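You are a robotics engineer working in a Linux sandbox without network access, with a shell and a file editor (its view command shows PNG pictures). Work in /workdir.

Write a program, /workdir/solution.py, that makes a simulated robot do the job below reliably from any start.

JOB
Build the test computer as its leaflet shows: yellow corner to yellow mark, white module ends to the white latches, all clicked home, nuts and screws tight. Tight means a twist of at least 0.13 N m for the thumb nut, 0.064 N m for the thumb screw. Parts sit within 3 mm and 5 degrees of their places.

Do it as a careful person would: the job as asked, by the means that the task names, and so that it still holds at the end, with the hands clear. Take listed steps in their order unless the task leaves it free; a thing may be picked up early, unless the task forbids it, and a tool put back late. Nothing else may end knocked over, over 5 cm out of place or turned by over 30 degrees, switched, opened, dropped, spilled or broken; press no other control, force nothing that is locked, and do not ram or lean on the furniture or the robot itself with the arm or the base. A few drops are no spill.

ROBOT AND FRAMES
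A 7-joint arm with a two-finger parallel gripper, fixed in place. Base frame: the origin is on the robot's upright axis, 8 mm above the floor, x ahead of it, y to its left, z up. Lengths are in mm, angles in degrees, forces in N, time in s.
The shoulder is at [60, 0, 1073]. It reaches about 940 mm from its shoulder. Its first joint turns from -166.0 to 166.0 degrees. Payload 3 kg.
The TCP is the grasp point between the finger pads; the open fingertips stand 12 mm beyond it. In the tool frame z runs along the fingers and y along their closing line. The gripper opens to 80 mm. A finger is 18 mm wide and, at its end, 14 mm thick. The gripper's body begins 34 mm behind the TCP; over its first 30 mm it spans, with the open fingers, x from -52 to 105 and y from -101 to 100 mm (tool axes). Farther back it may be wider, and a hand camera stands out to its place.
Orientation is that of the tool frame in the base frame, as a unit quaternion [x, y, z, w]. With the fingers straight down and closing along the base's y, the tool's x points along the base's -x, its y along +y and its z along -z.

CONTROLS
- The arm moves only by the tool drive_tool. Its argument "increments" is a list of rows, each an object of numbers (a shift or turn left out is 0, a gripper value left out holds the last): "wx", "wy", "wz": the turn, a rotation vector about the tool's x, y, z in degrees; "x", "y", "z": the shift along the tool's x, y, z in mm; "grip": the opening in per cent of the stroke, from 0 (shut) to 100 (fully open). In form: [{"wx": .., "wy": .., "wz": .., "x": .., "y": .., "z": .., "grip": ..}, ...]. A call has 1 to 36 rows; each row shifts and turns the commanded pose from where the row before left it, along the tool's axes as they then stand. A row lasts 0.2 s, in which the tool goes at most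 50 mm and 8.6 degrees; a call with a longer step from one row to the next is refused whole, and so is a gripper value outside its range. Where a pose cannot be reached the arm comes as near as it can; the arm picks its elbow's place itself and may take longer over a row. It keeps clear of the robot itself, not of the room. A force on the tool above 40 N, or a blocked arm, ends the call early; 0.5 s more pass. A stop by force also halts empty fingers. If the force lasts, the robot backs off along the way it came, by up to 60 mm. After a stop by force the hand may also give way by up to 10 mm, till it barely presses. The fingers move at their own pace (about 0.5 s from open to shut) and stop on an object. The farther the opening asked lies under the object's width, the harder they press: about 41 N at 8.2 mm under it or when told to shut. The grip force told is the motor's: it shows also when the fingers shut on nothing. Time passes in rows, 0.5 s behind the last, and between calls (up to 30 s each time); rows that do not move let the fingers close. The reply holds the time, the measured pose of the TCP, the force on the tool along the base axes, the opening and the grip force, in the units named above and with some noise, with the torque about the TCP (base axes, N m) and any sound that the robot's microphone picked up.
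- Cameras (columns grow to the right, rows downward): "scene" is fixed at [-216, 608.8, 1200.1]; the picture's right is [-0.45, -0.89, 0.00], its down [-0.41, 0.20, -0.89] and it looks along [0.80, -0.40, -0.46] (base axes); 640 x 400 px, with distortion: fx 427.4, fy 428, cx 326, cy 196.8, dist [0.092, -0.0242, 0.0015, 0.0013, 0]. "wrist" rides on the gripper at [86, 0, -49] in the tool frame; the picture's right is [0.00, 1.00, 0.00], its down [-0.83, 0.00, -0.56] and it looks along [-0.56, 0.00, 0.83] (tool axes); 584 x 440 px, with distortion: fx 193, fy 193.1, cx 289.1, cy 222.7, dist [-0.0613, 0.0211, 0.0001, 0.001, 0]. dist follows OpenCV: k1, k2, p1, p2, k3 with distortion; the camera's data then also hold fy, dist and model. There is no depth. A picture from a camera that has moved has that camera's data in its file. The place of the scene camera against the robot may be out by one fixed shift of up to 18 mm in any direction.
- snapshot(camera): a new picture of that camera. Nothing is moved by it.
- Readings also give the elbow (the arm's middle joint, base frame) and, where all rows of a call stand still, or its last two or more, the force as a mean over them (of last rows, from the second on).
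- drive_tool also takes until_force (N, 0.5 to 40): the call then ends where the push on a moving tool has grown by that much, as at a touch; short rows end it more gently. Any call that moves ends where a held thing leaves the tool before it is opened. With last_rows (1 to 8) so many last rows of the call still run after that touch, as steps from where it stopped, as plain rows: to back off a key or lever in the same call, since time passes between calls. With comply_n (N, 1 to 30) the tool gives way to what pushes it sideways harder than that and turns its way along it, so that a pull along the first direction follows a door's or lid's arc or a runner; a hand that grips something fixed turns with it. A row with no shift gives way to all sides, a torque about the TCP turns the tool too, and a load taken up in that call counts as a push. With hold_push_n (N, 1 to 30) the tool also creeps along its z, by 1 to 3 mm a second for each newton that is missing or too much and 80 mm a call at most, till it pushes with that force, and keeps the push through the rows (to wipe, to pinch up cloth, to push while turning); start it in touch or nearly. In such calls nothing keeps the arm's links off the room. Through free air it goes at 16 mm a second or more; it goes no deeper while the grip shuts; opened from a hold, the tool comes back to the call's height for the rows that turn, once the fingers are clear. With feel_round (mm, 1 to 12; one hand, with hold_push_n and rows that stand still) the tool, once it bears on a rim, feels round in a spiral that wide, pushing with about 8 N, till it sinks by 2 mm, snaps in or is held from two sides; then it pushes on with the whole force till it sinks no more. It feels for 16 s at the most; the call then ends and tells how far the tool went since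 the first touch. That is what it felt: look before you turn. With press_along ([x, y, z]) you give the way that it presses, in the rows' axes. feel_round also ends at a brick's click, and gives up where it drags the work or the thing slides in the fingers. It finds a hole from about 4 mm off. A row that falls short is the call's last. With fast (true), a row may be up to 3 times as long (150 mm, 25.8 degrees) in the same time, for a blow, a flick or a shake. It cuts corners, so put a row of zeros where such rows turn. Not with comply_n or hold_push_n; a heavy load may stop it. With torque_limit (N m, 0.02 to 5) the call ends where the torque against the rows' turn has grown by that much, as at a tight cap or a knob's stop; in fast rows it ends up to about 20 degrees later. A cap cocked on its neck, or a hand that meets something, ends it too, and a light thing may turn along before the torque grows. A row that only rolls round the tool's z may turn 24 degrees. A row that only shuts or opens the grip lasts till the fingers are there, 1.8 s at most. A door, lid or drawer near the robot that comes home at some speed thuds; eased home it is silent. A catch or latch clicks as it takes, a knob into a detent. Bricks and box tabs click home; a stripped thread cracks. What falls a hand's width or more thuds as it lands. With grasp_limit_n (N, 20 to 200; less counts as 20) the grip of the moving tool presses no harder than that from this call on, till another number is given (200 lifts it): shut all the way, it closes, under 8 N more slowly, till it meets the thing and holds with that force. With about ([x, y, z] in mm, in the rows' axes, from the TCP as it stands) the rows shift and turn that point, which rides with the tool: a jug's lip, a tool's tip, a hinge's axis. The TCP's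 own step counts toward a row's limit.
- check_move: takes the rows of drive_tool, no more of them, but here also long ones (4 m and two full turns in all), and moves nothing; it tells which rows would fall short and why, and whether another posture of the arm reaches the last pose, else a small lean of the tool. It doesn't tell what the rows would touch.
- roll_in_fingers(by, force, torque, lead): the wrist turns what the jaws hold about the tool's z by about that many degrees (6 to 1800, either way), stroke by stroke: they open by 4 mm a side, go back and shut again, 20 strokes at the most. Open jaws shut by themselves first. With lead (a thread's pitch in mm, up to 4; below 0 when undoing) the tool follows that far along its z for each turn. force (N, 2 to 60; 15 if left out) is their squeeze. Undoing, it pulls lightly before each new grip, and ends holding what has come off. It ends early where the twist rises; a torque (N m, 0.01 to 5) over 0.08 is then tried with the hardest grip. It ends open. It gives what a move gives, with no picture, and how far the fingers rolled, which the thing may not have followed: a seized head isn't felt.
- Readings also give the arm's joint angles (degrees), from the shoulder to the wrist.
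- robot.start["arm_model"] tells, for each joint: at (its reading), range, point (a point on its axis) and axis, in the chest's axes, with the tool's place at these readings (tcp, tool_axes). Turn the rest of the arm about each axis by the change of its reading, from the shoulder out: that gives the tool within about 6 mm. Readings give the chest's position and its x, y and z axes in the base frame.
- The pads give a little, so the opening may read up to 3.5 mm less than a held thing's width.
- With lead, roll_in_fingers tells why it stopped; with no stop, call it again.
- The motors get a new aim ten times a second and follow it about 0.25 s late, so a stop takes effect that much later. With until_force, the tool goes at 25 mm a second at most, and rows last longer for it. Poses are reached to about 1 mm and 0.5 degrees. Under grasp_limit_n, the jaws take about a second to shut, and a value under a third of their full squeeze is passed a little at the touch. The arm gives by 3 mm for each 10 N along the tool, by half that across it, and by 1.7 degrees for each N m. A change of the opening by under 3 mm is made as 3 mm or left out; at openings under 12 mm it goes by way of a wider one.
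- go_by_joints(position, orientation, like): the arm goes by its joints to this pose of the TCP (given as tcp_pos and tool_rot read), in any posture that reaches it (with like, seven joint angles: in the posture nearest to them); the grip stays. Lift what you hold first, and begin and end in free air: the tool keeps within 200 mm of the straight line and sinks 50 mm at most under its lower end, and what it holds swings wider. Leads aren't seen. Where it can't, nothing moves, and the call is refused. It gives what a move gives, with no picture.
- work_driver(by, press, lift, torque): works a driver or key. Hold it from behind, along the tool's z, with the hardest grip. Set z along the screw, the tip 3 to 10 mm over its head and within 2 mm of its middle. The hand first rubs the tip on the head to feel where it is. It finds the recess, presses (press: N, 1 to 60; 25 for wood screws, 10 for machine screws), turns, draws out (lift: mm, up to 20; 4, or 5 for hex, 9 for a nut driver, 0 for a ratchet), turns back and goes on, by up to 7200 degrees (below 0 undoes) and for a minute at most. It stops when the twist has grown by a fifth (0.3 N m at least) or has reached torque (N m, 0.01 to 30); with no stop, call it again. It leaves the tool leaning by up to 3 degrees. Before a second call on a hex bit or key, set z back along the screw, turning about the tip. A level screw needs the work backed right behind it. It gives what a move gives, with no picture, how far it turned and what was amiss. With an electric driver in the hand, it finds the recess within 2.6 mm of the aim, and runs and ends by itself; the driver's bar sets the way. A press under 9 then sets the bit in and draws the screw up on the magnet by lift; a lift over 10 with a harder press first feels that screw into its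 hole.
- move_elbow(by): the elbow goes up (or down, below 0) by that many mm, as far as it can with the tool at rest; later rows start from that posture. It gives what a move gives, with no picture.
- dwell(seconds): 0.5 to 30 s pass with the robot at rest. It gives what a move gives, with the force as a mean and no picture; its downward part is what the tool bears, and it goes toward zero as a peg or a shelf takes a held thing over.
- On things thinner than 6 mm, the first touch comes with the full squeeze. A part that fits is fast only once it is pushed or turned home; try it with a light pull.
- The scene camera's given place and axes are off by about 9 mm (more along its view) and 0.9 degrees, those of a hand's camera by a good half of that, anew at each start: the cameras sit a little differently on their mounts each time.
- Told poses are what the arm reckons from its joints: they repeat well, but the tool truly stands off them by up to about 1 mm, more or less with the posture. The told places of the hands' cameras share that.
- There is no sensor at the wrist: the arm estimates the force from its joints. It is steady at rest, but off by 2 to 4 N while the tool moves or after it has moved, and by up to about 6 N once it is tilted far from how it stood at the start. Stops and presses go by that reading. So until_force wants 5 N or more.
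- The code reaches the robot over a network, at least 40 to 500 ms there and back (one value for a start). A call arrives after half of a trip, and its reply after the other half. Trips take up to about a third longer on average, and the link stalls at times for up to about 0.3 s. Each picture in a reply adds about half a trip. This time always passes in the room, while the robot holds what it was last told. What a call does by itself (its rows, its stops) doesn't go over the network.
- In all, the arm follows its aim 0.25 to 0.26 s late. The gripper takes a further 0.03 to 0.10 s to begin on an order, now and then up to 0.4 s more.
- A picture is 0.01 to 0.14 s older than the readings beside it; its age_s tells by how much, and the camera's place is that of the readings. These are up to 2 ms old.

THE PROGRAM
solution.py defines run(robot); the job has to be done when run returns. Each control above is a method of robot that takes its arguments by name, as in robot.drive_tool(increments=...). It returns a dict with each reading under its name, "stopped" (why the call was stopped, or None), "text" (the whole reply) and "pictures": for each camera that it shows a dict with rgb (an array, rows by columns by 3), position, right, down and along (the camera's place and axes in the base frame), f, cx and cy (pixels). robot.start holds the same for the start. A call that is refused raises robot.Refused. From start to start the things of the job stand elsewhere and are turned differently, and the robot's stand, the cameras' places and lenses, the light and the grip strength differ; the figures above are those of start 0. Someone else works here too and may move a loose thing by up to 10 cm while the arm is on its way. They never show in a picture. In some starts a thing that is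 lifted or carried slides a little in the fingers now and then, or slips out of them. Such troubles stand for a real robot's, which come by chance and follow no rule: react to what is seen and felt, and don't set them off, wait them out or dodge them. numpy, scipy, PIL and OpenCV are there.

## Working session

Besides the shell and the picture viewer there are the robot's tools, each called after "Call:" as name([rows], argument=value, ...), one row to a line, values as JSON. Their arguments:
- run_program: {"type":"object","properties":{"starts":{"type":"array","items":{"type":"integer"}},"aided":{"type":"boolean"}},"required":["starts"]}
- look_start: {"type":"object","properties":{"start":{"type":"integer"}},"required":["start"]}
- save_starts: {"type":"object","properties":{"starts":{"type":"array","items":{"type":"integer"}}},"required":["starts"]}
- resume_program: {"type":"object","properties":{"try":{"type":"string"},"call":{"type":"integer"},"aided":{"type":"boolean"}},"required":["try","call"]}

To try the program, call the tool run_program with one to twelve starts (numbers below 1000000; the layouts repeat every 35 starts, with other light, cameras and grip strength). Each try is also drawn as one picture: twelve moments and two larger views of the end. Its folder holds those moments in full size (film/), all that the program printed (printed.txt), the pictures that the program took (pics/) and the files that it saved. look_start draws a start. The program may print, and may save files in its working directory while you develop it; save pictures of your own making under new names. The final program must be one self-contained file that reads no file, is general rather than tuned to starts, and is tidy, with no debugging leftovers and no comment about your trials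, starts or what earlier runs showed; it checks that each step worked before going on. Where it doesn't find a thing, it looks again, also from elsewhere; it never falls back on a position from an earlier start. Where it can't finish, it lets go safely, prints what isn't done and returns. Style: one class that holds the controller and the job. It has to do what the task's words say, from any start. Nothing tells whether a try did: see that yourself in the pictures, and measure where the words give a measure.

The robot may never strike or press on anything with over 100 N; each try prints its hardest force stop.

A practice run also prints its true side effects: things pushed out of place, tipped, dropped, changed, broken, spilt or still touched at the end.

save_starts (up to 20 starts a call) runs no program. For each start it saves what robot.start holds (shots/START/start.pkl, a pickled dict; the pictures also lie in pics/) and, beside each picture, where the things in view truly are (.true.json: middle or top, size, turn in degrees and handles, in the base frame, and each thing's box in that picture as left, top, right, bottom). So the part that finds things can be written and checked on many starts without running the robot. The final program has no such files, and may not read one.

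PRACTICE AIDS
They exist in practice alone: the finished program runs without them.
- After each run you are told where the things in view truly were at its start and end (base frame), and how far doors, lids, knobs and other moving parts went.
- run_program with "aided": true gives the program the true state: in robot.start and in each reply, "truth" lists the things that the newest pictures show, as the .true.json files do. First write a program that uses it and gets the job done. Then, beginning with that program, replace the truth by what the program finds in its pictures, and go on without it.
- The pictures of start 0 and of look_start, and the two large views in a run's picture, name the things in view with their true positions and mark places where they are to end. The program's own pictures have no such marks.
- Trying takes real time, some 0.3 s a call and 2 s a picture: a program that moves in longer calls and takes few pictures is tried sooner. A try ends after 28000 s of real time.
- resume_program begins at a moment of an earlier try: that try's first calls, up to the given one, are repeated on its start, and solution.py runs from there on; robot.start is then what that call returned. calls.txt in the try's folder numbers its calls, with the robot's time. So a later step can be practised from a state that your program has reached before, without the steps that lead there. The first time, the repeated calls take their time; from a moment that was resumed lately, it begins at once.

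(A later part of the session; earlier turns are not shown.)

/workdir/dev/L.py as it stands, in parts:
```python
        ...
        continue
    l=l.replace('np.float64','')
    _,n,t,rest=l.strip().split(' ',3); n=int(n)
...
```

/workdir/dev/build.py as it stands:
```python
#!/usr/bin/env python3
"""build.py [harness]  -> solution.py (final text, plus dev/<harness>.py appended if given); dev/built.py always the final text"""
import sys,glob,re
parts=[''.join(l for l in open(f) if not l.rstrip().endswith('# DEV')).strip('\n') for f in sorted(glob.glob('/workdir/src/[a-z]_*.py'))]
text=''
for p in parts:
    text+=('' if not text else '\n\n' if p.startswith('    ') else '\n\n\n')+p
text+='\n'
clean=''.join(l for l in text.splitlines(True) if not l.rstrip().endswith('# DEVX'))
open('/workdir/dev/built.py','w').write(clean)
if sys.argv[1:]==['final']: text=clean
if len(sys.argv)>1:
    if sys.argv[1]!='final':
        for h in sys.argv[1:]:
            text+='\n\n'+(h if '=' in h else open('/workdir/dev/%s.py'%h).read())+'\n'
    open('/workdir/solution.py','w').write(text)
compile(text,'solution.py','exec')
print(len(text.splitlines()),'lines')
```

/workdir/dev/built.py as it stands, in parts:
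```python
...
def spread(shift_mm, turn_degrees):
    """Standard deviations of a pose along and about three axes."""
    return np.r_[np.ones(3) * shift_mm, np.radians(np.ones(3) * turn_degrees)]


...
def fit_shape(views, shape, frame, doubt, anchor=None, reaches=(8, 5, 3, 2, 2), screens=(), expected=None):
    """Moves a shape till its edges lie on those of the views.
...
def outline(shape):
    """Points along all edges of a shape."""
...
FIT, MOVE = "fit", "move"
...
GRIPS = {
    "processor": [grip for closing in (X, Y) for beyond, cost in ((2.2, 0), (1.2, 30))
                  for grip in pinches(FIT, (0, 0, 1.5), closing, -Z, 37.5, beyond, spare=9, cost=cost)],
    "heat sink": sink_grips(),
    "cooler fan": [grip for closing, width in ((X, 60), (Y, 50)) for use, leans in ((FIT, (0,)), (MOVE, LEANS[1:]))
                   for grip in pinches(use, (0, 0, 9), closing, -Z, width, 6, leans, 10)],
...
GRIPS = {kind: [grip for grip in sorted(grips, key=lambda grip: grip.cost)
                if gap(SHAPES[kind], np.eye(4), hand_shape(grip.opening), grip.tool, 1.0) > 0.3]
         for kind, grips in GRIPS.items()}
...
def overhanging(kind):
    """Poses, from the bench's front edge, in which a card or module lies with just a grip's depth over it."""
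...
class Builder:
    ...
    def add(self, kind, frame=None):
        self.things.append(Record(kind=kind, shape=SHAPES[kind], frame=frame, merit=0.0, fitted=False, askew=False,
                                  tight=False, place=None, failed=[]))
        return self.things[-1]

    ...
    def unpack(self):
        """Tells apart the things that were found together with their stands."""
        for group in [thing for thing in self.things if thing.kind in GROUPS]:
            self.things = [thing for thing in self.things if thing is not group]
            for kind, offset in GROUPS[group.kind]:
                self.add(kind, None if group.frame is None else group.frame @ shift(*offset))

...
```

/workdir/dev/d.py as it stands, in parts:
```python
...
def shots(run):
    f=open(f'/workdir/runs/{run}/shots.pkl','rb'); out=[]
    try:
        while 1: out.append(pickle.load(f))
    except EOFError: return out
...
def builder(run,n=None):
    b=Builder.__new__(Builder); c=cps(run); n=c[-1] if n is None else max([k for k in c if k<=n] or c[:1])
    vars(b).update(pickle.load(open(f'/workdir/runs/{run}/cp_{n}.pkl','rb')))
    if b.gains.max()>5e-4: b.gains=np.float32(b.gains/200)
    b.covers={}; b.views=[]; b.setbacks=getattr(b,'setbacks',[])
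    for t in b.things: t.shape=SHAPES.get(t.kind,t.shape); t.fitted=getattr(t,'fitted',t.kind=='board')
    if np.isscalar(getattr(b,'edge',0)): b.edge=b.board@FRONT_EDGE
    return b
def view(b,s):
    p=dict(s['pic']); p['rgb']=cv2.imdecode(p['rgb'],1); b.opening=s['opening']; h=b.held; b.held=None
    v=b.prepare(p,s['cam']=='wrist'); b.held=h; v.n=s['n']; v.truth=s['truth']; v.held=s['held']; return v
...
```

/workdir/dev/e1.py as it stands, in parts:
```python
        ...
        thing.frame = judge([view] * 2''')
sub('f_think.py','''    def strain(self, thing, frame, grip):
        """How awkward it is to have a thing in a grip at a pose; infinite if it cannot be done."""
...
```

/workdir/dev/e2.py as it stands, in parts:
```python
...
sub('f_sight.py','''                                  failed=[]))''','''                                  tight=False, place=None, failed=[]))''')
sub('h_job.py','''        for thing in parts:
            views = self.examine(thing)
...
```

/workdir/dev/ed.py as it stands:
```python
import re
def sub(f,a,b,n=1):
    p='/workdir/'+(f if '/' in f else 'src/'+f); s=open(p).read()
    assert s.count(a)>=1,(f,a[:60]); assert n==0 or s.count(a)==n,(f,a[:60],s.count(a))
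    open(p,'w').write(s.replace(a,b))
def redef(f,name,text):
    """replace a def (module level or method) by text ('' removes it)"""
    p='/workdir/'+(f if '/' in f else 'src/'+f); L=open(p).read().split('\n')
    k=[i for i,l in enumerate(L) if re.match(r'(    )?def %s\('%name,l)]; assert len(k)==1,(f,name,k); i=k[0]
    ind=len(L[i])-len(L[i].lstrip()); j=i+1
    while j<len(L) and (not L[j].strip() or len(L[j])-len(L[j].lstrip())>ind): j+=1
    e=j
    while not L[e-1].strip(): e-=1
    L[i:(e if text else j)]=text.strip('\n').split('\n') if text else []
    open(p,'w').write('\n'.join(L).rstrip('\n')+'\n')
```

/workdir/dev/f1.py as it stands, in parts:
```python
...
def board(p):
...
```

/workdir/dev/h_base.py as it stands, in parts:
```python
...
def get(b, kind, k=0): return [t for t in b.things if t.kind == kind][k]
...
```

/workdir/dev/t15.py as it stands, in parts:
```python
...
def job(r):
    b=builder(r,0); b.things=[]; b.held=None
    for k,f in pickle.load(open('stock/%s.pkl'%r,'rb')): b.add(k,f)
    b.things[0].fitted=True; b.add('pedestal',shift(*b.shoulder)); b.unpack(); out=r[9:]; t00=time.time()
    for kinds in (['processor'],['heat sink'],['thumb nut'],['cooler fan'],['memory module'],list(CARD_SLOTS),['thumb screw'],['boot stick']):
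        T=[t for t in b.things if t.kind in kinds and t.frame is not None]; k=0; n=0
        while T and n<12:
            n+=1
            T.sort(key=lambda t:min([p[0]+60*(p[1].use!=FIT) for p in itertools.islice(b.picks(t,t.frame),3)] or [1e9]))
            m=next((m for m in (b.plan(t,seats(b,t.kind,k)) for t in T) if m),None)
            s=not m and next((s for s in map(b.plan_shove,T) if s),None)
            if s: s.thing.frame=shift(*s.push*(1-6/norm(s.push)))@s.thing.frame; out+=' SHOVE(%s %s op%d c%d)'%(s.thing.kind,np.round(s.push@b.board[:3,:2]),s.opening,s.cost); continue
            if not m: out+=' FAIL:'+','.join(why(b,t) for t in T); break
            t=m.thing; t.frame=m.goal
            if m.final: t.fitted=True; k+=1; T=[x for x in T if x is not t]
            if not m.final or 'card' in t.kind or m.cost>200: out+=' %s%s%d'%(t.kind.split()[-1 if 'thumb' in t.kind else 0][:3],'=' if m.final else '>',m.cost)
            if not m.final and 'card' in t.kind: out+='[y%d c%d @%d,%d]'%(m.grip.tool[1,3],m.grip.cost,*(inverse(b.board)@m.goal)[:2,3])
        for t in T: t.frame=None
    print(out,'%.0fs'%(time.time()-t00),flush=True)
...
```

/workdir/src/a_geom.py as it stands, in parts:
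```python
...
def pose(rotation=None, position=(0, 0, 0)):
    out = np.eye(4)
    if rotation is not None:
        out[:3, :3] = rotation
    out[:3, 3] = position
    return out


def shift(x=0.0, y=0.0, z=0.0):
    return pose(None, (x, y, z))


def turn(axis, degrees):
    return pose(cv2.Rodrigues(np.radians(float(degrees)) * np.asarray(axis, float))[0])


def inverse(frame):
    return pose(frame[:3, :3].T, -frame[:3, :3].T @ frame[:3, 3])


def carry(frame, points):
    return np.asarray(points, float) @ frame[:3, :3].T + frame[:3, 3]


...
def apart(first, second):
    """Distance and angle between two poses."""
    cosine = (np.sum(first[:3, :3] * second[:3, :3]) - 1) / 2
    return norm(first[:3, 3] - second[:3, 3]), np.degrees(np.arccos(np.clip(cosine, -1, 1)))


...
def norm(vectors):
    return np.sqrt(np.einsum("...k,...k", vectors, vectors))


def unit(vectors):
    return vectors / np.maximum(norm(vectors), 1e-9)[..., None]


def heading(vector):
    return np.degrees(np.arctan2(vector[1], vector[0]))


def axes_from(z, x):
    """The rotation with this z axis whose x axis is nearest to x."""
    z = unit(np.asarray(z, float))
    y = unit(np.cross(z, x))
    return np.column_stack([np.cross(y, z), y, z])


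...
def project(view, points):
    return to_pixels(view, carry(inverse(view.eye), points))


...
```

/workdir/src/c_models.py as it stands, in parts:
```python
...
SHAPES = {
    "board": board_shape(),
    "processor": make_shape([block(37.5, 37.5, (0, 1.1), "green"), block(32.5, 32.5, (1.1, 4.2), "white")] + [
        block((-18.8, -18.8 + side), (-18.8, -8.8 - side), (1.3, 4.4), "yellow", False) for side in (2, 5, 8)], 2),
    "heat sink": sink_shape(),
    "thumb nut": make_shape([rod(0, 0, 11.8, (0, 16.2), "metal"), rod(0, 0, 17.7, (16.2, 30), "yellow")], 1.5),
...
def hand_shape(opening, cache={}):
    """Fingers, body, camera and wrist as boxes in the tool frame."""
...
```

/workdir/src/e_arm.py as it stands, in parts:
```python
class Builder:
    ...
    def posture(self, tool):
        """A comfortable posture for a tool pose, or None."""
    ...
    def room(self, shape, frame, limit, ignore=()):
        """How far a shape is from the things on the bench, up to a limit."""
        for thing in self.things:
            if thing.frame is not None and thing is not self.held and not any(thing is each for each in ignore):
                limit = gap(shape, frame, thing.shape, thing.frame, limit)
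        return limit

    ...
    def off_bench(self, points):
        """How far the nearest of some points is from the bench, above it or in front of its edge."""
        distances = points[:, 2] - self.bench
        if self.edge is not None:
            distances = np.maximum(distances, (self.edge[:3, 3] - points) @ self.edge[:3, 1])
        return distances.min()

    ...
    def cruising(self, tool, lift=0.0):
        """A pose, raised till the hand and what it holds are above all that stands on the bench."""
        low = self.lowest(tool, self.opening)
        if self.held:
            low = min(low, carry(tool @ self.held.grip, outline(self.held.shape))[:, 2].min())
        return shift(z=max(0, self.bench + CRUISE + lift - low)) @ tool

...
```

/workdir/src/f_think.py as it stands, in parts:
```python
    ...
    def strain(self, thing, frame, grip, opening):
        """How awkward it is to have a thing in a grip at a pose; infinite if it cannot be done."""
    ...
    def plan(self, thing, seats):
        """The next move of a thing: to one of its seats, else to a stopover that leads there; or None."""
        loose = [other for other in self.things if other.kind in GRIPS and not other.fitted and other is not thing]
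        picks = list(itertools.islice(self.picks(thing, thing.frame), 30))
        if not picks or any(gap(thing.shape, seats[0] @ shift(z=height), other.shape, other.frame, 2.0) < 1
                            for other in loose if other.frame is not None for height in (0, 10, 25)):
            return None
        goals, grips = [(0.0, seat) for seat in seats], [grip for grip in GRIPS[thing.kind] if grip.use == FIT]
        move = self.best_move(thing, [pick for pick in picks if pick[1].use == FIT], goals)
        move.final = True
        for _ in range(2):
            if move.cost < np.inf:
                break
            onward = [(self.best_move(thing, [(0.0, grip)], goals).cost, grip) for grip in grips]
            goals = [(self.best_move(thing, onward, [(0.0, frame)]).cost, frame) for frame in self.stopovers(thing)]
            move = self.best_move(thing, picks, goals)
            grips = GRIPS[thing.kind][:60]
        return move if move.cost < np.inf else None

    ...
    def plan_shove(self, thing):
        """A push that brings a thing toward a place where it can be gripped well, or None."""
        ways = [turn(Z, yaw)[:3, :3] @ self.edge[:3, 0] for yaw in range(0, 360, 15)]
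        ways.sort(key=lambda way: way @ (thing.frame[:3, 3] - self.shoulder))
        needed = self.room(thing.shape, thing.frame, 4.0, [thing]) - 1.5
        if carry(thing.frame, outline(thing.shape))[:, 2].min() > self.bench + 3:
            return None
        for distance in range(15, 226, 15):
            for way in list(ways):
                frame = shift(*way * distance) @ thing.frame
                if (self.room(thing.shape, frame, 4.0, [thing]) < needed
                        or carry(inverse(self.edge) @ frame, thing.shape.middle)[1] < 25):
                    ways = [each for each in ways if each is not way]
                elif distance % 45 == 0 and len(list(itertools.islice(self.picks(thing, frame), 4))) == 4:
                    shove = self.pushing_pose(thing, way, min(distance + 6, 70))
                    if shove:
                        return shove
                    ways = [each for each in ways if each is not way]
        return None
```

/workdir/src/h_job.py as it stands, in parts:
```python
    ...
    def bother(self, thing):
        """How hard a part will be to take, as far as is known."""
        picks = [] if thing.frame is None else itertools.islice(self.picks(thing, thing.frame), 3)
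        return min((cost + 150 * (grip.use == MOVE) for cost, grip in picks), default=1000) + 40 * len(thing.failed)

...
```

```bash
kill -- -$(cat /tmp/bash_jobs.1000/6cf8feef2e38/pid); cd /workdir/dev && export OMP_NUM_THREADS=1 OPENBLAS_NUM_THREADS=1 && cat > t21.py <<'E'
from d import *
def load(r):
    b=builder(r,0); b.things=[]; b.held=None
    for k,f in pickle.load(open('stock/%s.pkl'%r,'rb')): b.add(k,f)
    b.things[0].fitted=True; b.add('pedestal',shift(*b.shoulder)); b.unpack(); return b
if __name__=='__main__':
  for r in ('009_start2','010_start6','010_start7'):
    b=load(r); t=[t for t in b.things if t.kind=='network card'][0]; b.things=[x for x in b.things if x.kind in ('pedestal','board')]
    print(r,'shoulder',carry(inverse(b.board),b.shoulder).round(),'heading',heading(b.board[:,1]).round())
    for F in overhanging(t.kind):
        s=''
        for x in range(-510,481,30):
            f=b.edge@shift(x)@F; best='.'
            for g in GRIPS[t.kind]:
                if g.use!=FIT: continue
                tool=f@g.tool; h=hand_shape(g.opening)
                if b.off_bench(carry(tool,outline(h)))<-1.7: continue
                ps=(tool,tool@shift(z=-38),b.cruising(tool))
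                c='1' if not all(map(b.posture,ps[:2])) else '2' if not b.posture(ps[2]) else '3' if b.room(h,ps[1],5,[t])<.4 else '4' if not all(map(b.reachable,ps)) else 'X' if abs(g.tool[1,2])<.1 else 'L'
                best=max(best,c)
            s+=best
        print(s,'z dir %4.0f'%heading(F[:,2]),'x up %.0f'%F[2,0])
E
python3 t21.py
```

```text
009_start2 shoulder [ -62. -479.  304.] heading 42.0
444223322222221112222222LLXXXXXXXX z dir  -90 x up -1
3322322112121111222222LLLXXXXXXXXX z dir  -78 x up -1
33322222211111222222LLXXXXXXXXXXXX z dir  -66 x up -1
434423322211111112222222LLXXXXXXXX z dir  -90 x up 1
44444433322221111112222222LLXXXXXX z dir -102 x up 1
4444444333322221111111222222LLLLLL z dir -114 x up 1
010_start6 shoulder [-108. -469.  319.] heading 49.0
3333322222122212222222LLXXXXXXXXXX z dir  -90 x up -1
322222222121112222224LLXXXXXXXXXXX z dir  -78 x up -1
2322222221112222222LLXXXXXXXXXXXXX z dir  -66 x up -1
3333332121211112222222LLLXXXXXXXXX z dir  -90 x up 1
444333332221211122222222LLLXXXXXXX z dir -102 x up 1
44444333322222111112222222LLLLLLLL z dir -114 x up 1
010_start7 shoulder [ -14. -537.  303.] heading 48.0
44444332222122211111222222LLXXXXXX z dir  -90 x up -1
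114433322221111112222224LLXXXXXXXX z dir  -78 x up -1
4111111111111112222224LLXXXXXXXXXX z dir  -66 x up -1
44444343221111111112222222LLXXXXXX z dir  -90 x up 1
444444442322221111111112222LLLLLLL z dir -102 x up 1
44444444LLL3322221111111111111111L z dir -114 x up 1
```

```bash
cd /workdir/dev && cat > e4.py <<'E'
from ed import *
redef('f_think.py','picks','''
    def picks(self, thing, frame, count, uses=(FIT, MOVE)):
        """The plainest few grips in which a thing can be taken from a pose, with their costs."""
        priced = ((self.strain(thing, frame, grip, grip.opening), grip) for grip in GRIPS[thing.kind] if grip.use in uses)
        return list(itertools.islice((each for each in priced if each[0] < np.inf), count))
''')
sub('f_think.py',"list(itertools.islice(self.picks(thing, thing.frame), 30))","self.picks(thing, thing.frame, 20, [FIT]) + self.picks(thing, thing.frame, 24, [MOVE])")
sub('f_think.py',"len(list(itertools.islice(self.picks(thing, frame), 4))) == 4","len(self.picks(thing, frame, 4)) == 4")
sub('h_job.py',"itertools.islice(self.picks(thing, thing.frame), 3)","self.picks(thing, thing.frame, 3)")
sub('dev/t15.py',"itertools.islice(b.picks(t,t.frame),3)","b.picks(t,t.frame,3)")
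sub('dev/t15.py',"n<12","n<9")
E
python3 e4.py && cd .. && python3 dev/build.py && cd dev && export OMP_NUM_THREADS=1 OPENBLAS_NUM_THREADS=1 && time timeout 560 python3 t15.py 2>&1 | sed -e 's/ nut>[0-9]*//g; s/ scr>[12][0-9]*//g; s/ [a-z]*=[0-9][0-9]\b//g' | cut -c1-260
```

```text
2023 lines
1 gra>366[y90 c70 @-450,-152] gra=160 26s
2 gra>248[y18 c0 @419,-152] gra=224 net>406[y17 c0 @419,-156] net=242 sou>276[y90 c70 @370,-157] sou=115 28s
3 nut=210 gra>328[y92 c70 @361,-152] gra=161 18s
0 hea>52 FAIL:thumb nut[396 139 -14] r890 {'posture': 211, 'memory mo': 40, 'leaflet': 13, 'other wor': 12, 'flanks': 6} net>218[y19 c15 @-402,-162] net=148 75s
4 net>488[y77 c110 @449,-156] net=237 scr>350 29s
5 hea>176 net>289[y90 c70 @402,-162] net=125 sou>294[y19 c15 @449,-149] sou=216 36s
6 net>286[y20 c15 @449,-156] net=234 22s
7 net>487[y77 c110 @-222,-162] net=234 23s
8 hea>52 21s
10 FAIL:thumb nut[329 253  -6] r830 {} sou>254[y20 c15 @-370,-157] sou=203 19s
9 hea>162 gra>249[y21 c0 @389,-152] gra=224 net>335[y55 c34 @449,-156] net=237 sou>162[y20 c15 @310,-157] sou=111 37s
11 hea>446 23s
12 net>421[y90 c70 @389,-156] net=260 21s
13 sou>498[y77 c110 @-400,-157] sou=126 27s
22 17s
15 hea>206 SHOVE(thumb nut [-25. -44.] op4 c1) SHOVE(thumb nut [-25. -44.] op4 c16) SHOVE(thumb nut [-25. -44.] op4 c0) SHOVE(thumb nut [-25. -44.] op4 c0) SHOVE(thumb nut [-25. -44.] op4 c0) SHOVE(thumb nut [-49. -13.] op4 c0) SHOVE(thumb nut [-51.   0.] op4 
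14 hea>52 net>169[y20 c15 @-402,-162] net=117 gra>361[y77 c110 @-341,-159] gra=119 scr>306 FAIL:thumb screw[-61 180 -15] r672 {'board': 270, 'leaflet': 12} 79s
16 sou>280[y19 c15 @449,-150] sou=226 net>294[y20 c15 @419,-156] net=243 34s
17 gra>413[y77 c110 @-311,-159] gra=139 21s
18 hea>54 sou>365[y77 c110 @-400,-157] sou=112 20s
19 sou>293[y33 c12 @449,-149] sou=221 net>400[y56 c34 @449,-156] net=235 scr>310 25s
20 hea>351 net>293[y90 c70 @-432,-162] net=120 gra>371[y77 c110 @-371,-159] gra=126 27s
24 hea>52 gra>392[y77 c110 @239,-152] gra=148 21s
26 hea>64 sou>328[y92 c70 @280,-157] sou=122 23s
27 sou=128 FAIL:network card[-110  182  -16] r767 {'board': 75, 'sound car': 1} 22s
28 gra>369[y77 c110 @-371,-159] gra=121 19s
32 hea>76 net>496[y77 c110 @449,-156] net=254 26s
30 SHOVE(thumb nut [-13. -49.] op4 c18) SHOVE(thumb nut [-13. -49.] op4 c2) SHOVE(thumb nut [-25. -44.] op4 c0) SHOVE(thumb nut [-51.  -0.] op4 c34) SHOVE(thumb nut [51.  0.] op4 c25) SHOVE(thumb nut [-51.  -0.] op4 c34) SHOVE(thumb nut [51.  0.] op4 c25) SHOV
real	8m35.536s
user	15m37.078s
sys	0m0.503s
```

```bash
cd /workdir/dev && export OMP_NUM_THREADS=1 OPENBLAS_NUM_THREADS=1 && cat > t22.py <<'E'
"""in-hand bench: null and simulated slides"""
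from d import *
from multiprocessing import Pool
TN={'memory module':'long memory module'}
def detect(views,shape,grip,downs):
    tool=views[0].tool
    frame,score=fit_shape(views,shape,tool@grip,spread((0.6,0.25,0.6),(0.3,0.8,0.3)),anchor=tool,reaches=(4,2.5,1.5))
    ray=unit(carry(inverse(tool),views[0].eye[:3,3]))
    down=min(downs,key=lambda d:abs(d@ray))
    anchor=tool@pose(axes_from(down*(1,0,1),np.cross(Y,down)))
    loose=spread((0.6,0.25,4),(0.3,6,0.3))
    other,better=max((fit_shape(views,shape,anchor@shift(z=z)@turn(Y,a)@inverse(anchor)@tool@grip,loose,anchor=anchor,reaches=(5,3,2,1.5),expected=tool@grip) for z in (0,3,6) for a in (-6,0,6)),key=lambda f:f[1])
    px=[project(views[0],carry(e,outline(shape))) for e in (frame,other)]
    return frame,score,other,better,np.mean(norm(px[0]-px[1])>1)
def job(r):
    S=shots(r); g0=None; out=[]; rng=np.random.default_rng(1)
    for i,s in enumerate(S):
        if not s['held']: g0=None; continue
        if s['cam']!='wrist': continue
        kind,g=s['held']; new=g0 is None
        if new: g0=g; b=builder(r,s['n']); cnt=0
        cnt+=1
        if cnt>3: continue
        v=view(b,s); tool=v.tool; sh=SHAPES[kind]
        if new: d0=-tool[2,:3]
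        T=[t for t in s['truth'] if t['name']==TN.get(kind,kind)]
        if not T: continue
        c=carry(tool@g0,sh.middle); T=min(T,key=lambda t:norm(c-t['centre'])); e=(T['centre']-c)@tool[:3,:3]
        downs=[d0,-tool[2,:3]]
        for sim in (0,1):
            if sim and (norm(e)>2 or cnt==3): continue
            d=downs[rng.integers(2)]*(1,0,1); a=rng.choice([0,0,-6,6])
            prior=inverse(shift(*unit(d)*rng.uniform(2,5))@turn(Y,a))@g0 if sim else g0
            f,sc,o,bt,mv=detect([v],sh,prior,downs)
            E=[(carry(x,(0,0,0))-carry(tool@g0,(0,0,0)))@(tool@g0)[:3,:3] for x in (f,o)]
            out.append(dict(r=r,n=s['n'],kind=kind,sim=sim,real=norm(e)>2.2,sc=sc,bt=bt,mv=mv,E=E,A=[apart(x,tool@g0)[1] for x in (f,o)],true=[norm(carry(x,sh.middle)-T['centre']) for x in (f,o)],d=d,a=a))
    return out
if __name__=='__main__':
    R=sorted(x.split('/')[-1] for p in sys.argv[1:] for x in glob.glob('/workdir/runs/'+p+'*'))
    pickle.dump(sum(Pool(2).map(job,R,1),[]),open('/tmp/ih.pkl','wb'))
E
cat > t23.py <<'E'
from d import *
D=pickle.load(open('/tmp/ih.pkl','rb'))
for kind in sorted({d['kind'] for d in D}):
    N=[d for d in D if d['kind']==kind and not d['sim'] and not d['real']]; S=[d for d in D if d['kind']==kind and d['sim']]
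    ratio=lambda d:d['bt']/(d['sc']+0.02)
    bad=[d for d in N if norm(d['E'][1])>1.5 or d['A'][1]>3]
    good=[d for d in S if norm(d['E'][1])<1.5 and d['A'][1]<3]
    print('%-14s null %d (score %.2f, firm err p90 %.1f) loose-wrong %d ratios %s | sim %d loose-right %d ratio pct %s'%(kind,len(N),np.median([d['sc'] for d in N]),np.percentile([norm(d['E'][0]) for d in N],90),len(bad),np.sort([ratio(d) for d in bad])[-5:],len(S),len(good),np.percentile([ratio(d) for d in good] or [0],[0,10,25,50])))
for d in D:
    if d['real'] and not d['sim']: print(d['r'][9:],d['n'],d['kind'],'ratio %.2f'%(d['bt']/(d['sc']+.02)),np.round(d['true'],1),np.round(d['A'],1))
E
time timeout 570 python3 t22.py 030 && python3 t23.py
```

```text
boot stick     null 3 (score 0.54, firm err p90 0.2) loose-wrong 2 ratios [0.99 1.04] | sim 2 loose-right 1 ratio pct [1.4 1.4 1.4 1.4]
cooler fan     null 24 (score 0.38, firm err p90 0.8) loose-wrong 0 ratios [] | sim 16 loose-right 15 ratio pct [0.99 1.08 1.24 1.33]
graphics card  null 17 (score 0.39, firm err p90 0.7) loose-wrong 1 ratios [1.02] | sim 12 loose-right 11 ratio pct [1.03 1.1  1.19 1.53]
heat sink      null 27 (score 0.51, firm err p90 1.0) loose-wrong 2 ratios [0.99 1.07] | sim 20 loose-right 18 ratio pct [1.31 1.47 1.54 1.66]
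memory module  null 88 (score 0.53, firm err p90 0.5) loose-wrong 37 ratios [1.13 1.13 1.13 1.13 1.18] | sim 59 loose-right 38 ratio pct [1.   1.03 1.3  1.41]
network card   null 20 (score 0.58, firm err p90 0.8) loose-wrong 4 ratios [0.95 0.95 0.96 0.97] | sim 17 loose-right 12 ratio pct [1.   1.05 1.2  1.95]
processor      null 24 (score 0.39, firm err p90 0.5) loose-wrong 0 ratios [] | sim 16 loose-right 16 ratio pct [1.23 1.3  1.53 1.64]
sound card     null 17 (score 0.48, firm err p90 0.7) loose-wrong 2 ratios [0.94 1.07] | sim 12 loose-right 9 ratio pct [0.98 1.08 1.11 1.14]
thumb nut      null 83 (score 0.48, firm err p90 0.5) loose-wrong 25 ratios [1.21 1.29 1.35 1.37 1.46] | sim 65 loose-right 30 ratio pct [1.05 1.14 1.36 1.5 ]
thumb screw    null 28 (score 0.32, firm err p90 0.6) loose-wrong 16 ratios [1.1  1.12 1.14 1.16 1.17] | sim 21 loose-right 9 ratio pct [0.98 1.06 1.09 1.27]
1 118 heat sink ratio 2.14 [5.1 0.8] [1.5 0.3]
1 121 heat sink ratio 2.23 [6.  0.9] [0.6 0.3]
1 524 cooler fan ratio 1.08 [0.9 0.4] [0.1 0.7]
1 527 cooler fan ratio 1.08 [0.7 1.7] [0.3 2.2]
1 530 cooler fan ratio 1.24 [1.9 0.6] [0.9 2.2]
1 770 sound card ratio 0.98 [3.7 2.3] [0.2 3.1]
1 774 sound card ratio 1.00 [4.  2.6] [0.2 3. ]
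1 903 graphics card ratio 1.48 [1.9 2.4] [1.5 1.1]
1 906 graphics card ratio 0.95 [2.5 2.4] [1.7 2.8]
2 608 memory module ratio 1.01 [2.  0.6] [0.3 0.1]
2 612 memory module ratio 1.05 [2.3 0.5] [0.3 0.5]
2 1026 sound card ratio 1.22 [0.3 1. ] [1.7 3.3]
23 116 heat sink ratio 1.18 [3.1 9.4] [0.1 7.4]
23 119 heat sink ratio 1.20 [2.8 9. ] [0.1 7.1]
23 148 heat sink ratio 1.29 [5.1 8.3] [0.1 6.1]
23 151 heat sink ratio 1.18 [4.6 7.9] [0.3 6.3]
23 154 heat sink ratio 1.12 [5.3 8.8] [0.3 6.1]
23 300 heat sink ratio 1.23 [6.1 4. ] [0.9 6.3]
23 303 heat sink ratio 1.18 [6.  3.6] [0.6 4.2]
4 422 thumb nut ratio 1.23 [2.4 1.1] [0.  6.1]
8 1189 thumb screw ratio 1.47 [8.9 9. ] [0.  0.9]
8 1192 thumb screw ratio 1.19 [9.1 9.5] [0.  0.6]
9 363 thumb nut ratio 0.90 [2.7 2.7] [0.1 0.4]
real	0m31.094s
user	0m55.691s
sys	0m1.061s
```

```bash
cd /workdir/dev && cat > P.py <<'E'
import re,sys
"""force/height profile of each insertion"""
for r in sys.argv[2:]:
    line=None
    for l in open(f'/workdir/runs/{r}/log.txt'):
        if l[0]!='#': continue
        if 'CHECKPOINT over' in l: line=r[9:]+':'+l.split()[1]+' '+l.split('over ')[1].strip()[:9]+':'
        m=re.search(r't=\d+ (peg|press|end back|level|eased|touch|tamp)[^\[]*\[([^\]]*)\].* F \[([^\]]*)\]',l)
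        if m and line:
            line+=' %s%s/%.0f%s'%(m.group(1)[0] if m.group(1)!='press' else '',m.group(2).split()[2],float(m.group(3).split(',')[2]),'*' if 'snap' in l else '')
            if m.group(1)=='eased':
                if re.search(sys.argv[1],line): print(line)
                line=None
E
python3 P.py 'cooler|boot|proc|heat' 030_start8 030_start23 030_start1 030_start2 | cut -c1-200; python3 P.py 'memory|sound|net|gra' 030_start23 030_start1 030_start2 | cut -c1-200
```

```text
8:95 processor: p-0.3/3 e-0.3/1
8:162 heat sink: p13.4/-4 10.2/-3 8.5/-3 6./-2 4.2/-2 2.1/-2 1.2/-1 -0.2/0 -0.3/2 e-0.3/1
8:541 cooler fa: p1.5/0 1.3/7 1.2/13 0.3/17* e0.3/0
8:1388 boot stic: p9.3/5 7.6/8 6.6/12 2.7/11* 1.9/14 e1.9/1
23:82 processor: p-0.7/3 -0.7/7 e-0.7/2
23:153 heat sink: p13.5/-1 12.9/3 12.7/6 e13.1/-0
23:162 heat sink: p14./0 13.7/3 13.5/6 e13.7/-1
23:171 heat sink: p13.6/-1 13.1/6 e13.2/1
23:179 heat sink: p13.9/-0 13.5/4 13.1/5 12.8/7 e12.9/-1
23:334 heat sink: p13.6/-1 10.9/-1 8.8/-1 6.9/-1 4.3/-1 1.4/-2 -0.4/0 -0.4/6 e-0.3/-1
23:711 cooler fa: p1.6/2 1.1/7 1./12 -0./18* e-0./2
1:82 processor: p-0.6/1 -0.6/4 e-0.6/-1
1:120 heat sink: p13.1/-2 12.2/-2 10.5/-3 8.6/-3 6.6/-5 3.3/-3 1.4/-3 -0.3/-3 -0.6/1 e-0.7/-1
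1:529 cooler fa: p4.1/6 p4.1/7 p5.1/9 p1.7/-0 1.3/6 1.2/13 1.2/16 0.1/21* e0.1/0
2:82 processor: p-0.5/4 e-0.5/2
2:141 heat sink: p13.7/-0 11.6/-0 8.4/-0 6.9/-1 4./-1 0.7/-2 -0.3/2 -0.3/5 e-0.2/-2
2:518 cooler fa: p2.4/3 2.2/11 1.5/17 0.6/23 0.6/31 0.6/33 e0.9/3
2:569 cooler fa: p1.7/0 0.1/4 -0.1/12 -0.3/19 -1.4/25* e-1.4/0
23:752 memory mo: e7.4/-2 l6.1/7 5.1/13 4.3/17 3.9/23 2.3/27 2.2/29 1.2/29 -0.1/29 -0.3/29 -1.2/32 e-1.2/1
23:802 memory mo: e7.7/3 l6.4/8 5./13 4./17 2.8/18 1.9/22 -0.2/24* e-0.3/0
23:848 memory mo: e7.7/1 l5.8/6 4.8/12 3.8/16 1.2/17 0.9/22 -0.2/26* e-0.3/0
23:894 memory mo: e7.6/1 l5.9/7 5.3/12 4.2/17 1.9/18* e1.8/1
23:938 sound car: e7.3/-1 l5.3/8 5.2/14 2./13 1.2/15* e1.2/1
23:982 network c: e7.3/1 l6./7 5.3/13 1.7/13 0.9/16* e0.9/1
23:1026 graphics : e7./0 l5.5/6 5.2/10 2./12 0.8/15* e0.8/2
1:577 memory mo: e7.5/-0 l5.6/4 4.6/11 3.5/15 2.3/18 -0.4/18* e-0.4/-1
1:639 memory mo: e8./-1 l6.2/5 5.6/11 4.4/14 2.2/16 1./20* e1./-1
1:684 memory mo: e7.7/0 l5.4/6 4.9/11 3.8/15 1.4/15 -0.2/18* e-0.2/-1
1:729 memory mo: e7.9/0 l5.7/9 5.3/14 3.9/19 1./18* e1./1
1:773 sound car: e7.6/-1 l6.8/8 6./13 5.9/18 5.7/23 5.6/29 5.6/30 5.5/31 e5.5/-0
1:790 sound car: e8.3/0 l6.7/8 6./14 5.8/18 5.8/24 5.6/27 5.6/29 e5.6/0
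1:806 sound car: e7.5/-1 l6.7/8 4.7/10 4.7/15 3./19* e3./-1
1:850 network c: e7.5/-1 l5.6/6 4.7/11 1.8/12 -0.1/14* e-0.1/0
2:611 memory mo: e7.6/2 l5.9/12 5.1/16 3.8/20 1.6/23* e1.6/1
2:655 memory mo: e8.3/2 l5.5/9 5.1/14 5.1/21 5./29 4.8/31 e4.9/1
2:670 memory mo: e8./3 l4.8/6 4.8/15 4.4/20 3.9/27 3.8/30 3.7/33 e4./1
2:686 memory mo: e7.6/2 l5.1/10 4.3/15 3.6/20 0.9/22 -0.7/27* e-0.7/4
2:731 memory mo: e7.7/3 l5.5/10 4.6/15 2.9/19 0.5/20* e0.5/2
2:775 memory mo: e6.3/2 l3.2/4 3.1/12 3.1/18 2.9/24 2./30 1.9/34 e2.2/3
2:791 memory mo: e7.6/4 l5.5/9 4.8/14 4.6/22 4.6/30 4.5/31 4.4/33 e4.5/2
2:807 memory mo: e7.3/2 l5./7 4.3/14 4.3/22 4.2/26 4.1/34 e4.1/2
2:822 memory mo: e7.7/2 l4.5/6 4.1/14 4.1/20 4./28 3.8/32 e3.9/2
2:866 memory mo: e7.2/2 l4.5/7 3.2/12 2.3/18 0.8/20 -0.4/25 -2.3/28* e-2.3/3
```

```bash
cd /workdir && f(){ grep "^#" runs/$1/log.txt | awk -v a=$2 -v b=$3 '$2>=a && $2<=b' | grep -v " press \|CHECKP" | sed -e 's/ T \[.*op/ op/' -e 's/t=[0-9]* //' -e 's/np.float64//g' -e 's/  */ /g' -e 's/ z \[.*\] was/ was/' | cut -c1-170; }; f 030_start2 505 530; echo; f 030_start2 644 690; echo; f 030_start2 765 795
```

```text
# 507 hover cooler fan 1.98 1.68 [ 0.1 -0.9 -0.7] ERR [ 0.6 -0.6 -0.8] yaw 82.0 tilt 0 z [747.0, 763.0]
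# 509 closed 59.2 want 60 39.3 [0.7, -1.1, -0.4]
# 512 in hand cooler fan 59.2 True [((0.38), '-0.0 -0.2 0.0d'), ((0.45), '-1.9 1.7 -2.3d')] ERR [-1.4 0. -2.6] yaw 82.0 tilt 0 was ERR [ 0.7 -0.3 -0.9] y
# 515 in hand cooler fan 59.2 False [((0.37), '-0.1 0.0 -0.1d'), ((0.37), '-0.4 0.3 -0.4d')] ERR [-1.1 -0.7 -2.9] yaw 132.0 tilt 3 was ERR [-1. -0.6 -2.8] y
# 515 base 0.51 [ 0.21 -0.57 -0.05]
# 519 in hand cooler fan 59.2 False [((0.36), '0.0 0.1 -0.2d'), ((0.35), '2.1 -1.4 0.8d')] ERR [-1.8 -0.7 -1.8] yaw 132.0 tilt 3 was ERR [-1.8 -0.7 -1.7] y
# 519 base 0.44 [ 0.45 -0.7 0.02]
# 520 peg 0 0 [-0.1 0.6 2.4] ypr [-0.1 0.1 -0.1] F [-2.07, 0.12, 3.26] op 59.2 {}
# 526 eased [-0.1 0.9 0.9] ypr [-0.1 0.1 -0.1] F [-2.36, -0.56, 2.59] op 59.2 {}

# 644 hover memory module 6.41 1.3 [-0.1 -1.1 0.8] ERR [ 0.3 -0.2 -1.3] yaw -47.0 tilt 0 z [753.0, 791.0]
# 646 closed 5.5 want 6 38.5 [-1.1, -2.1, 0.1]
# 649 in hand memory module 5.5 False [((0.32), '0.1 0.1 -0.0d'), ((0.36), '-1.4 2.0 -1.0d')] ERR [ 0.3 0.5 -0.9] yaw -48.0 tilt 0 was ERR [ 0.4 0.5 -0.8] y
# 653 in hand memory module 5.5 False [((0.44), '0.0 -0.0 -0.1d'), ((0.44), '0.0 -0.1 -0.1d')] ERR [ 0.6 0.2 -0.5] yaw -48.0 tilt 0 was ERR [ 0.7 0.1 -0.5] y
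# 653 base 0.56 [ 0.01 0.11 -0. ]
# 657 in hand memory module 5.5 False [((0.3), '-0.1 0.2 -0.1d'), ((0.31), '-0.3 0.6 -0.2d')] ERR [-0.1 0.3 -1.1] yaw -48.0 tilt 0 was ERR [-0.2 0.2 -0.9] y
# 657 base 0.51 [-0.2 0.06 -0.01]
# 659 end back [ 0.1 -0.9 8.3] ypr [0.1 0.1 2.4] F [3.47, 1.59, 1.5] op 5.5 {}
# 660 level [ 0.6 -1.1 5.5] ypr [ 0.1 -0.2 -0.1] F [-0.7, -0.32, 8.79] op 5.5 {}
# 665 eased [ 0.6 -0.4 4.9] ypr [ 0.1 -0.1 0.2] F [0.44, -0.28, 1.43] op 5.5 {}
# 668 in hand memory module 5.5 False [((0.33), '-0.0 0.2 0.4d'), ((0.33), '-0.2 -0.3 1.3d')] ERR [ 1.3 0.2 -1.4] yaw -48.0 tilt 1 was ERR [ 1.4 0.2 -1.2] y
# 668 base 0.52 [ 0.24 0.16 -0.15]
# 672 in hand memory module 5.5 False [((0.34), '-0.1 -0.1 0.4d'), ((0.35), '-0.6 1.1 2.0d')] ERR [ 0.1 0.2 -1.4] yaw -48.0 tilt 1 was ERR [ 0.2 0.2 -1.5] y
# 672 base 0.52 [-0.19 0.12 -0.1 ]
# 674 end back [ 0.2 -0.2 8. ] ypr [0. 0. 2.5] F [3.2, 0.4, 2.69] op 5.5 {}
# 675 level [ 0.3 -1.7 4.8] ypr [ 0. 0.1 -0.1] F [-1.43, -2.38, 6.01] op 5.5 {}
# 681 eased [ 0. -0. 4.] ypr [0. 0.1 0.1] F [-0.54, -1.58, 1.23] op 5.5 {}
# 684 in hand memory module 5.5 True [((0.23), '0.1 -0.1 0.5d'), ((0.37), '-0.7 -1.3 5.1d')] ERR [ 0.7 -0.4 -0.9] yaw -48.0 tilt 5 was ERR [ 1.7 0.5 -2.4] y
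# 684 base 0.52 [-0.01 -0.12 0.02]
# 688 in hand memory module 5.5 False [((0.35), '-0.0 0.0 0.0d'), ((0.35), '-0.0 0.0 -0.1d')] ERR [ 0.6 0.1 -0.9] yaw -48.0 tilt 0 was ERR [ 0.5 0.1 -0.8] y
# 688 base 0.5 [0.06 0.03 0.14]
# 690 end back [-0.5 -1. 7.6] ypr [-0. 0. 2.4] F [1.75, 3.4, 2.26] op 5.5 {}

# 766 closed 5.5 want 6 39.1 [-2.4, -3.4, 1.3]
# 769 in hand memory module 5.5 True [((0.3), '-0.2 -0.1 0.0d'), ((0.41), '-2.5 2.7 -1.5d')] ERR [ 2.2 1.9 -4. ] yaw -47.0 tilt 1 was ERR [-0.1 -0.2 -1.4] y
# 773 in hand memory module 5.5 False [((0.3), '0.5 -0.5 0.4d'), ((0.46), '2.3 -2.9 1.4d')] ERR [ 2.4 1.7 -3.1] yaw -48.0 tilt 2 was ERR [ 2.9 2.2 -3.6] y
# 773 base 0.55 [0.09 0.04 0.02]
# 777 in hand memory module 5.5 False [((0.28), '0.1 -0.1 0.2d'), ((0.31), '1.1 -0.7 1.6d')] ERR [ 2. 1.1 -2.9] yaw -47.0 tilt 1 was ERR [ 2.2 1.3 -3. ] y
# 777 base 0.53 [0.06 0.14 0.03]
# 779 end back [ 0.2 -1.9 6.3] ypr [ 0.1 -0.1 2.3] F [-0.23, -1.26, 1.96] op 5.5 {}
# 780 level [ 0.1 -1.9 3.2] ypr [ 0.1 -0.1 -0.4] F [0.56, -0.53, 3.68] op 5.5 {}
# 786 eased [0.6 0.4 2.2] ypr [0.1 0.1 0.1] F [-0.1, -2.01, 2.77] op 5.5 {}
# 789 in hand memory module 5.5 True [((0.2), '0.5 0.2 0.5d'), ((0.39), '0.6 -2.6 5.0d')] ERR [ 0.1 -0.4 -1.7] yaw -48.0 tilt 5 was ERR [ 2.2 1.5 -4.3] y
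# 789 base 0.58 [-0.11 0. -0.07]
# 793 in hand memory module 5.5 False [((0.3), '-0.1 0.3 0.1d'), ((0.31), '-0.3 0.9 0.5d')] ERR [ 0.7 0.2 -1.5] yaw -48.0 tilt 0 was ERR [ 0.7 0.2 -1.2] y
# 793 base 0.49 [-0.29 0.22 -0.03]
# 795 end back [0.1 0.7 7.6] ypr [ 0.1 -0.3 2.8] F [6.99, 2.06, 4.05] op 5.5 {}
```

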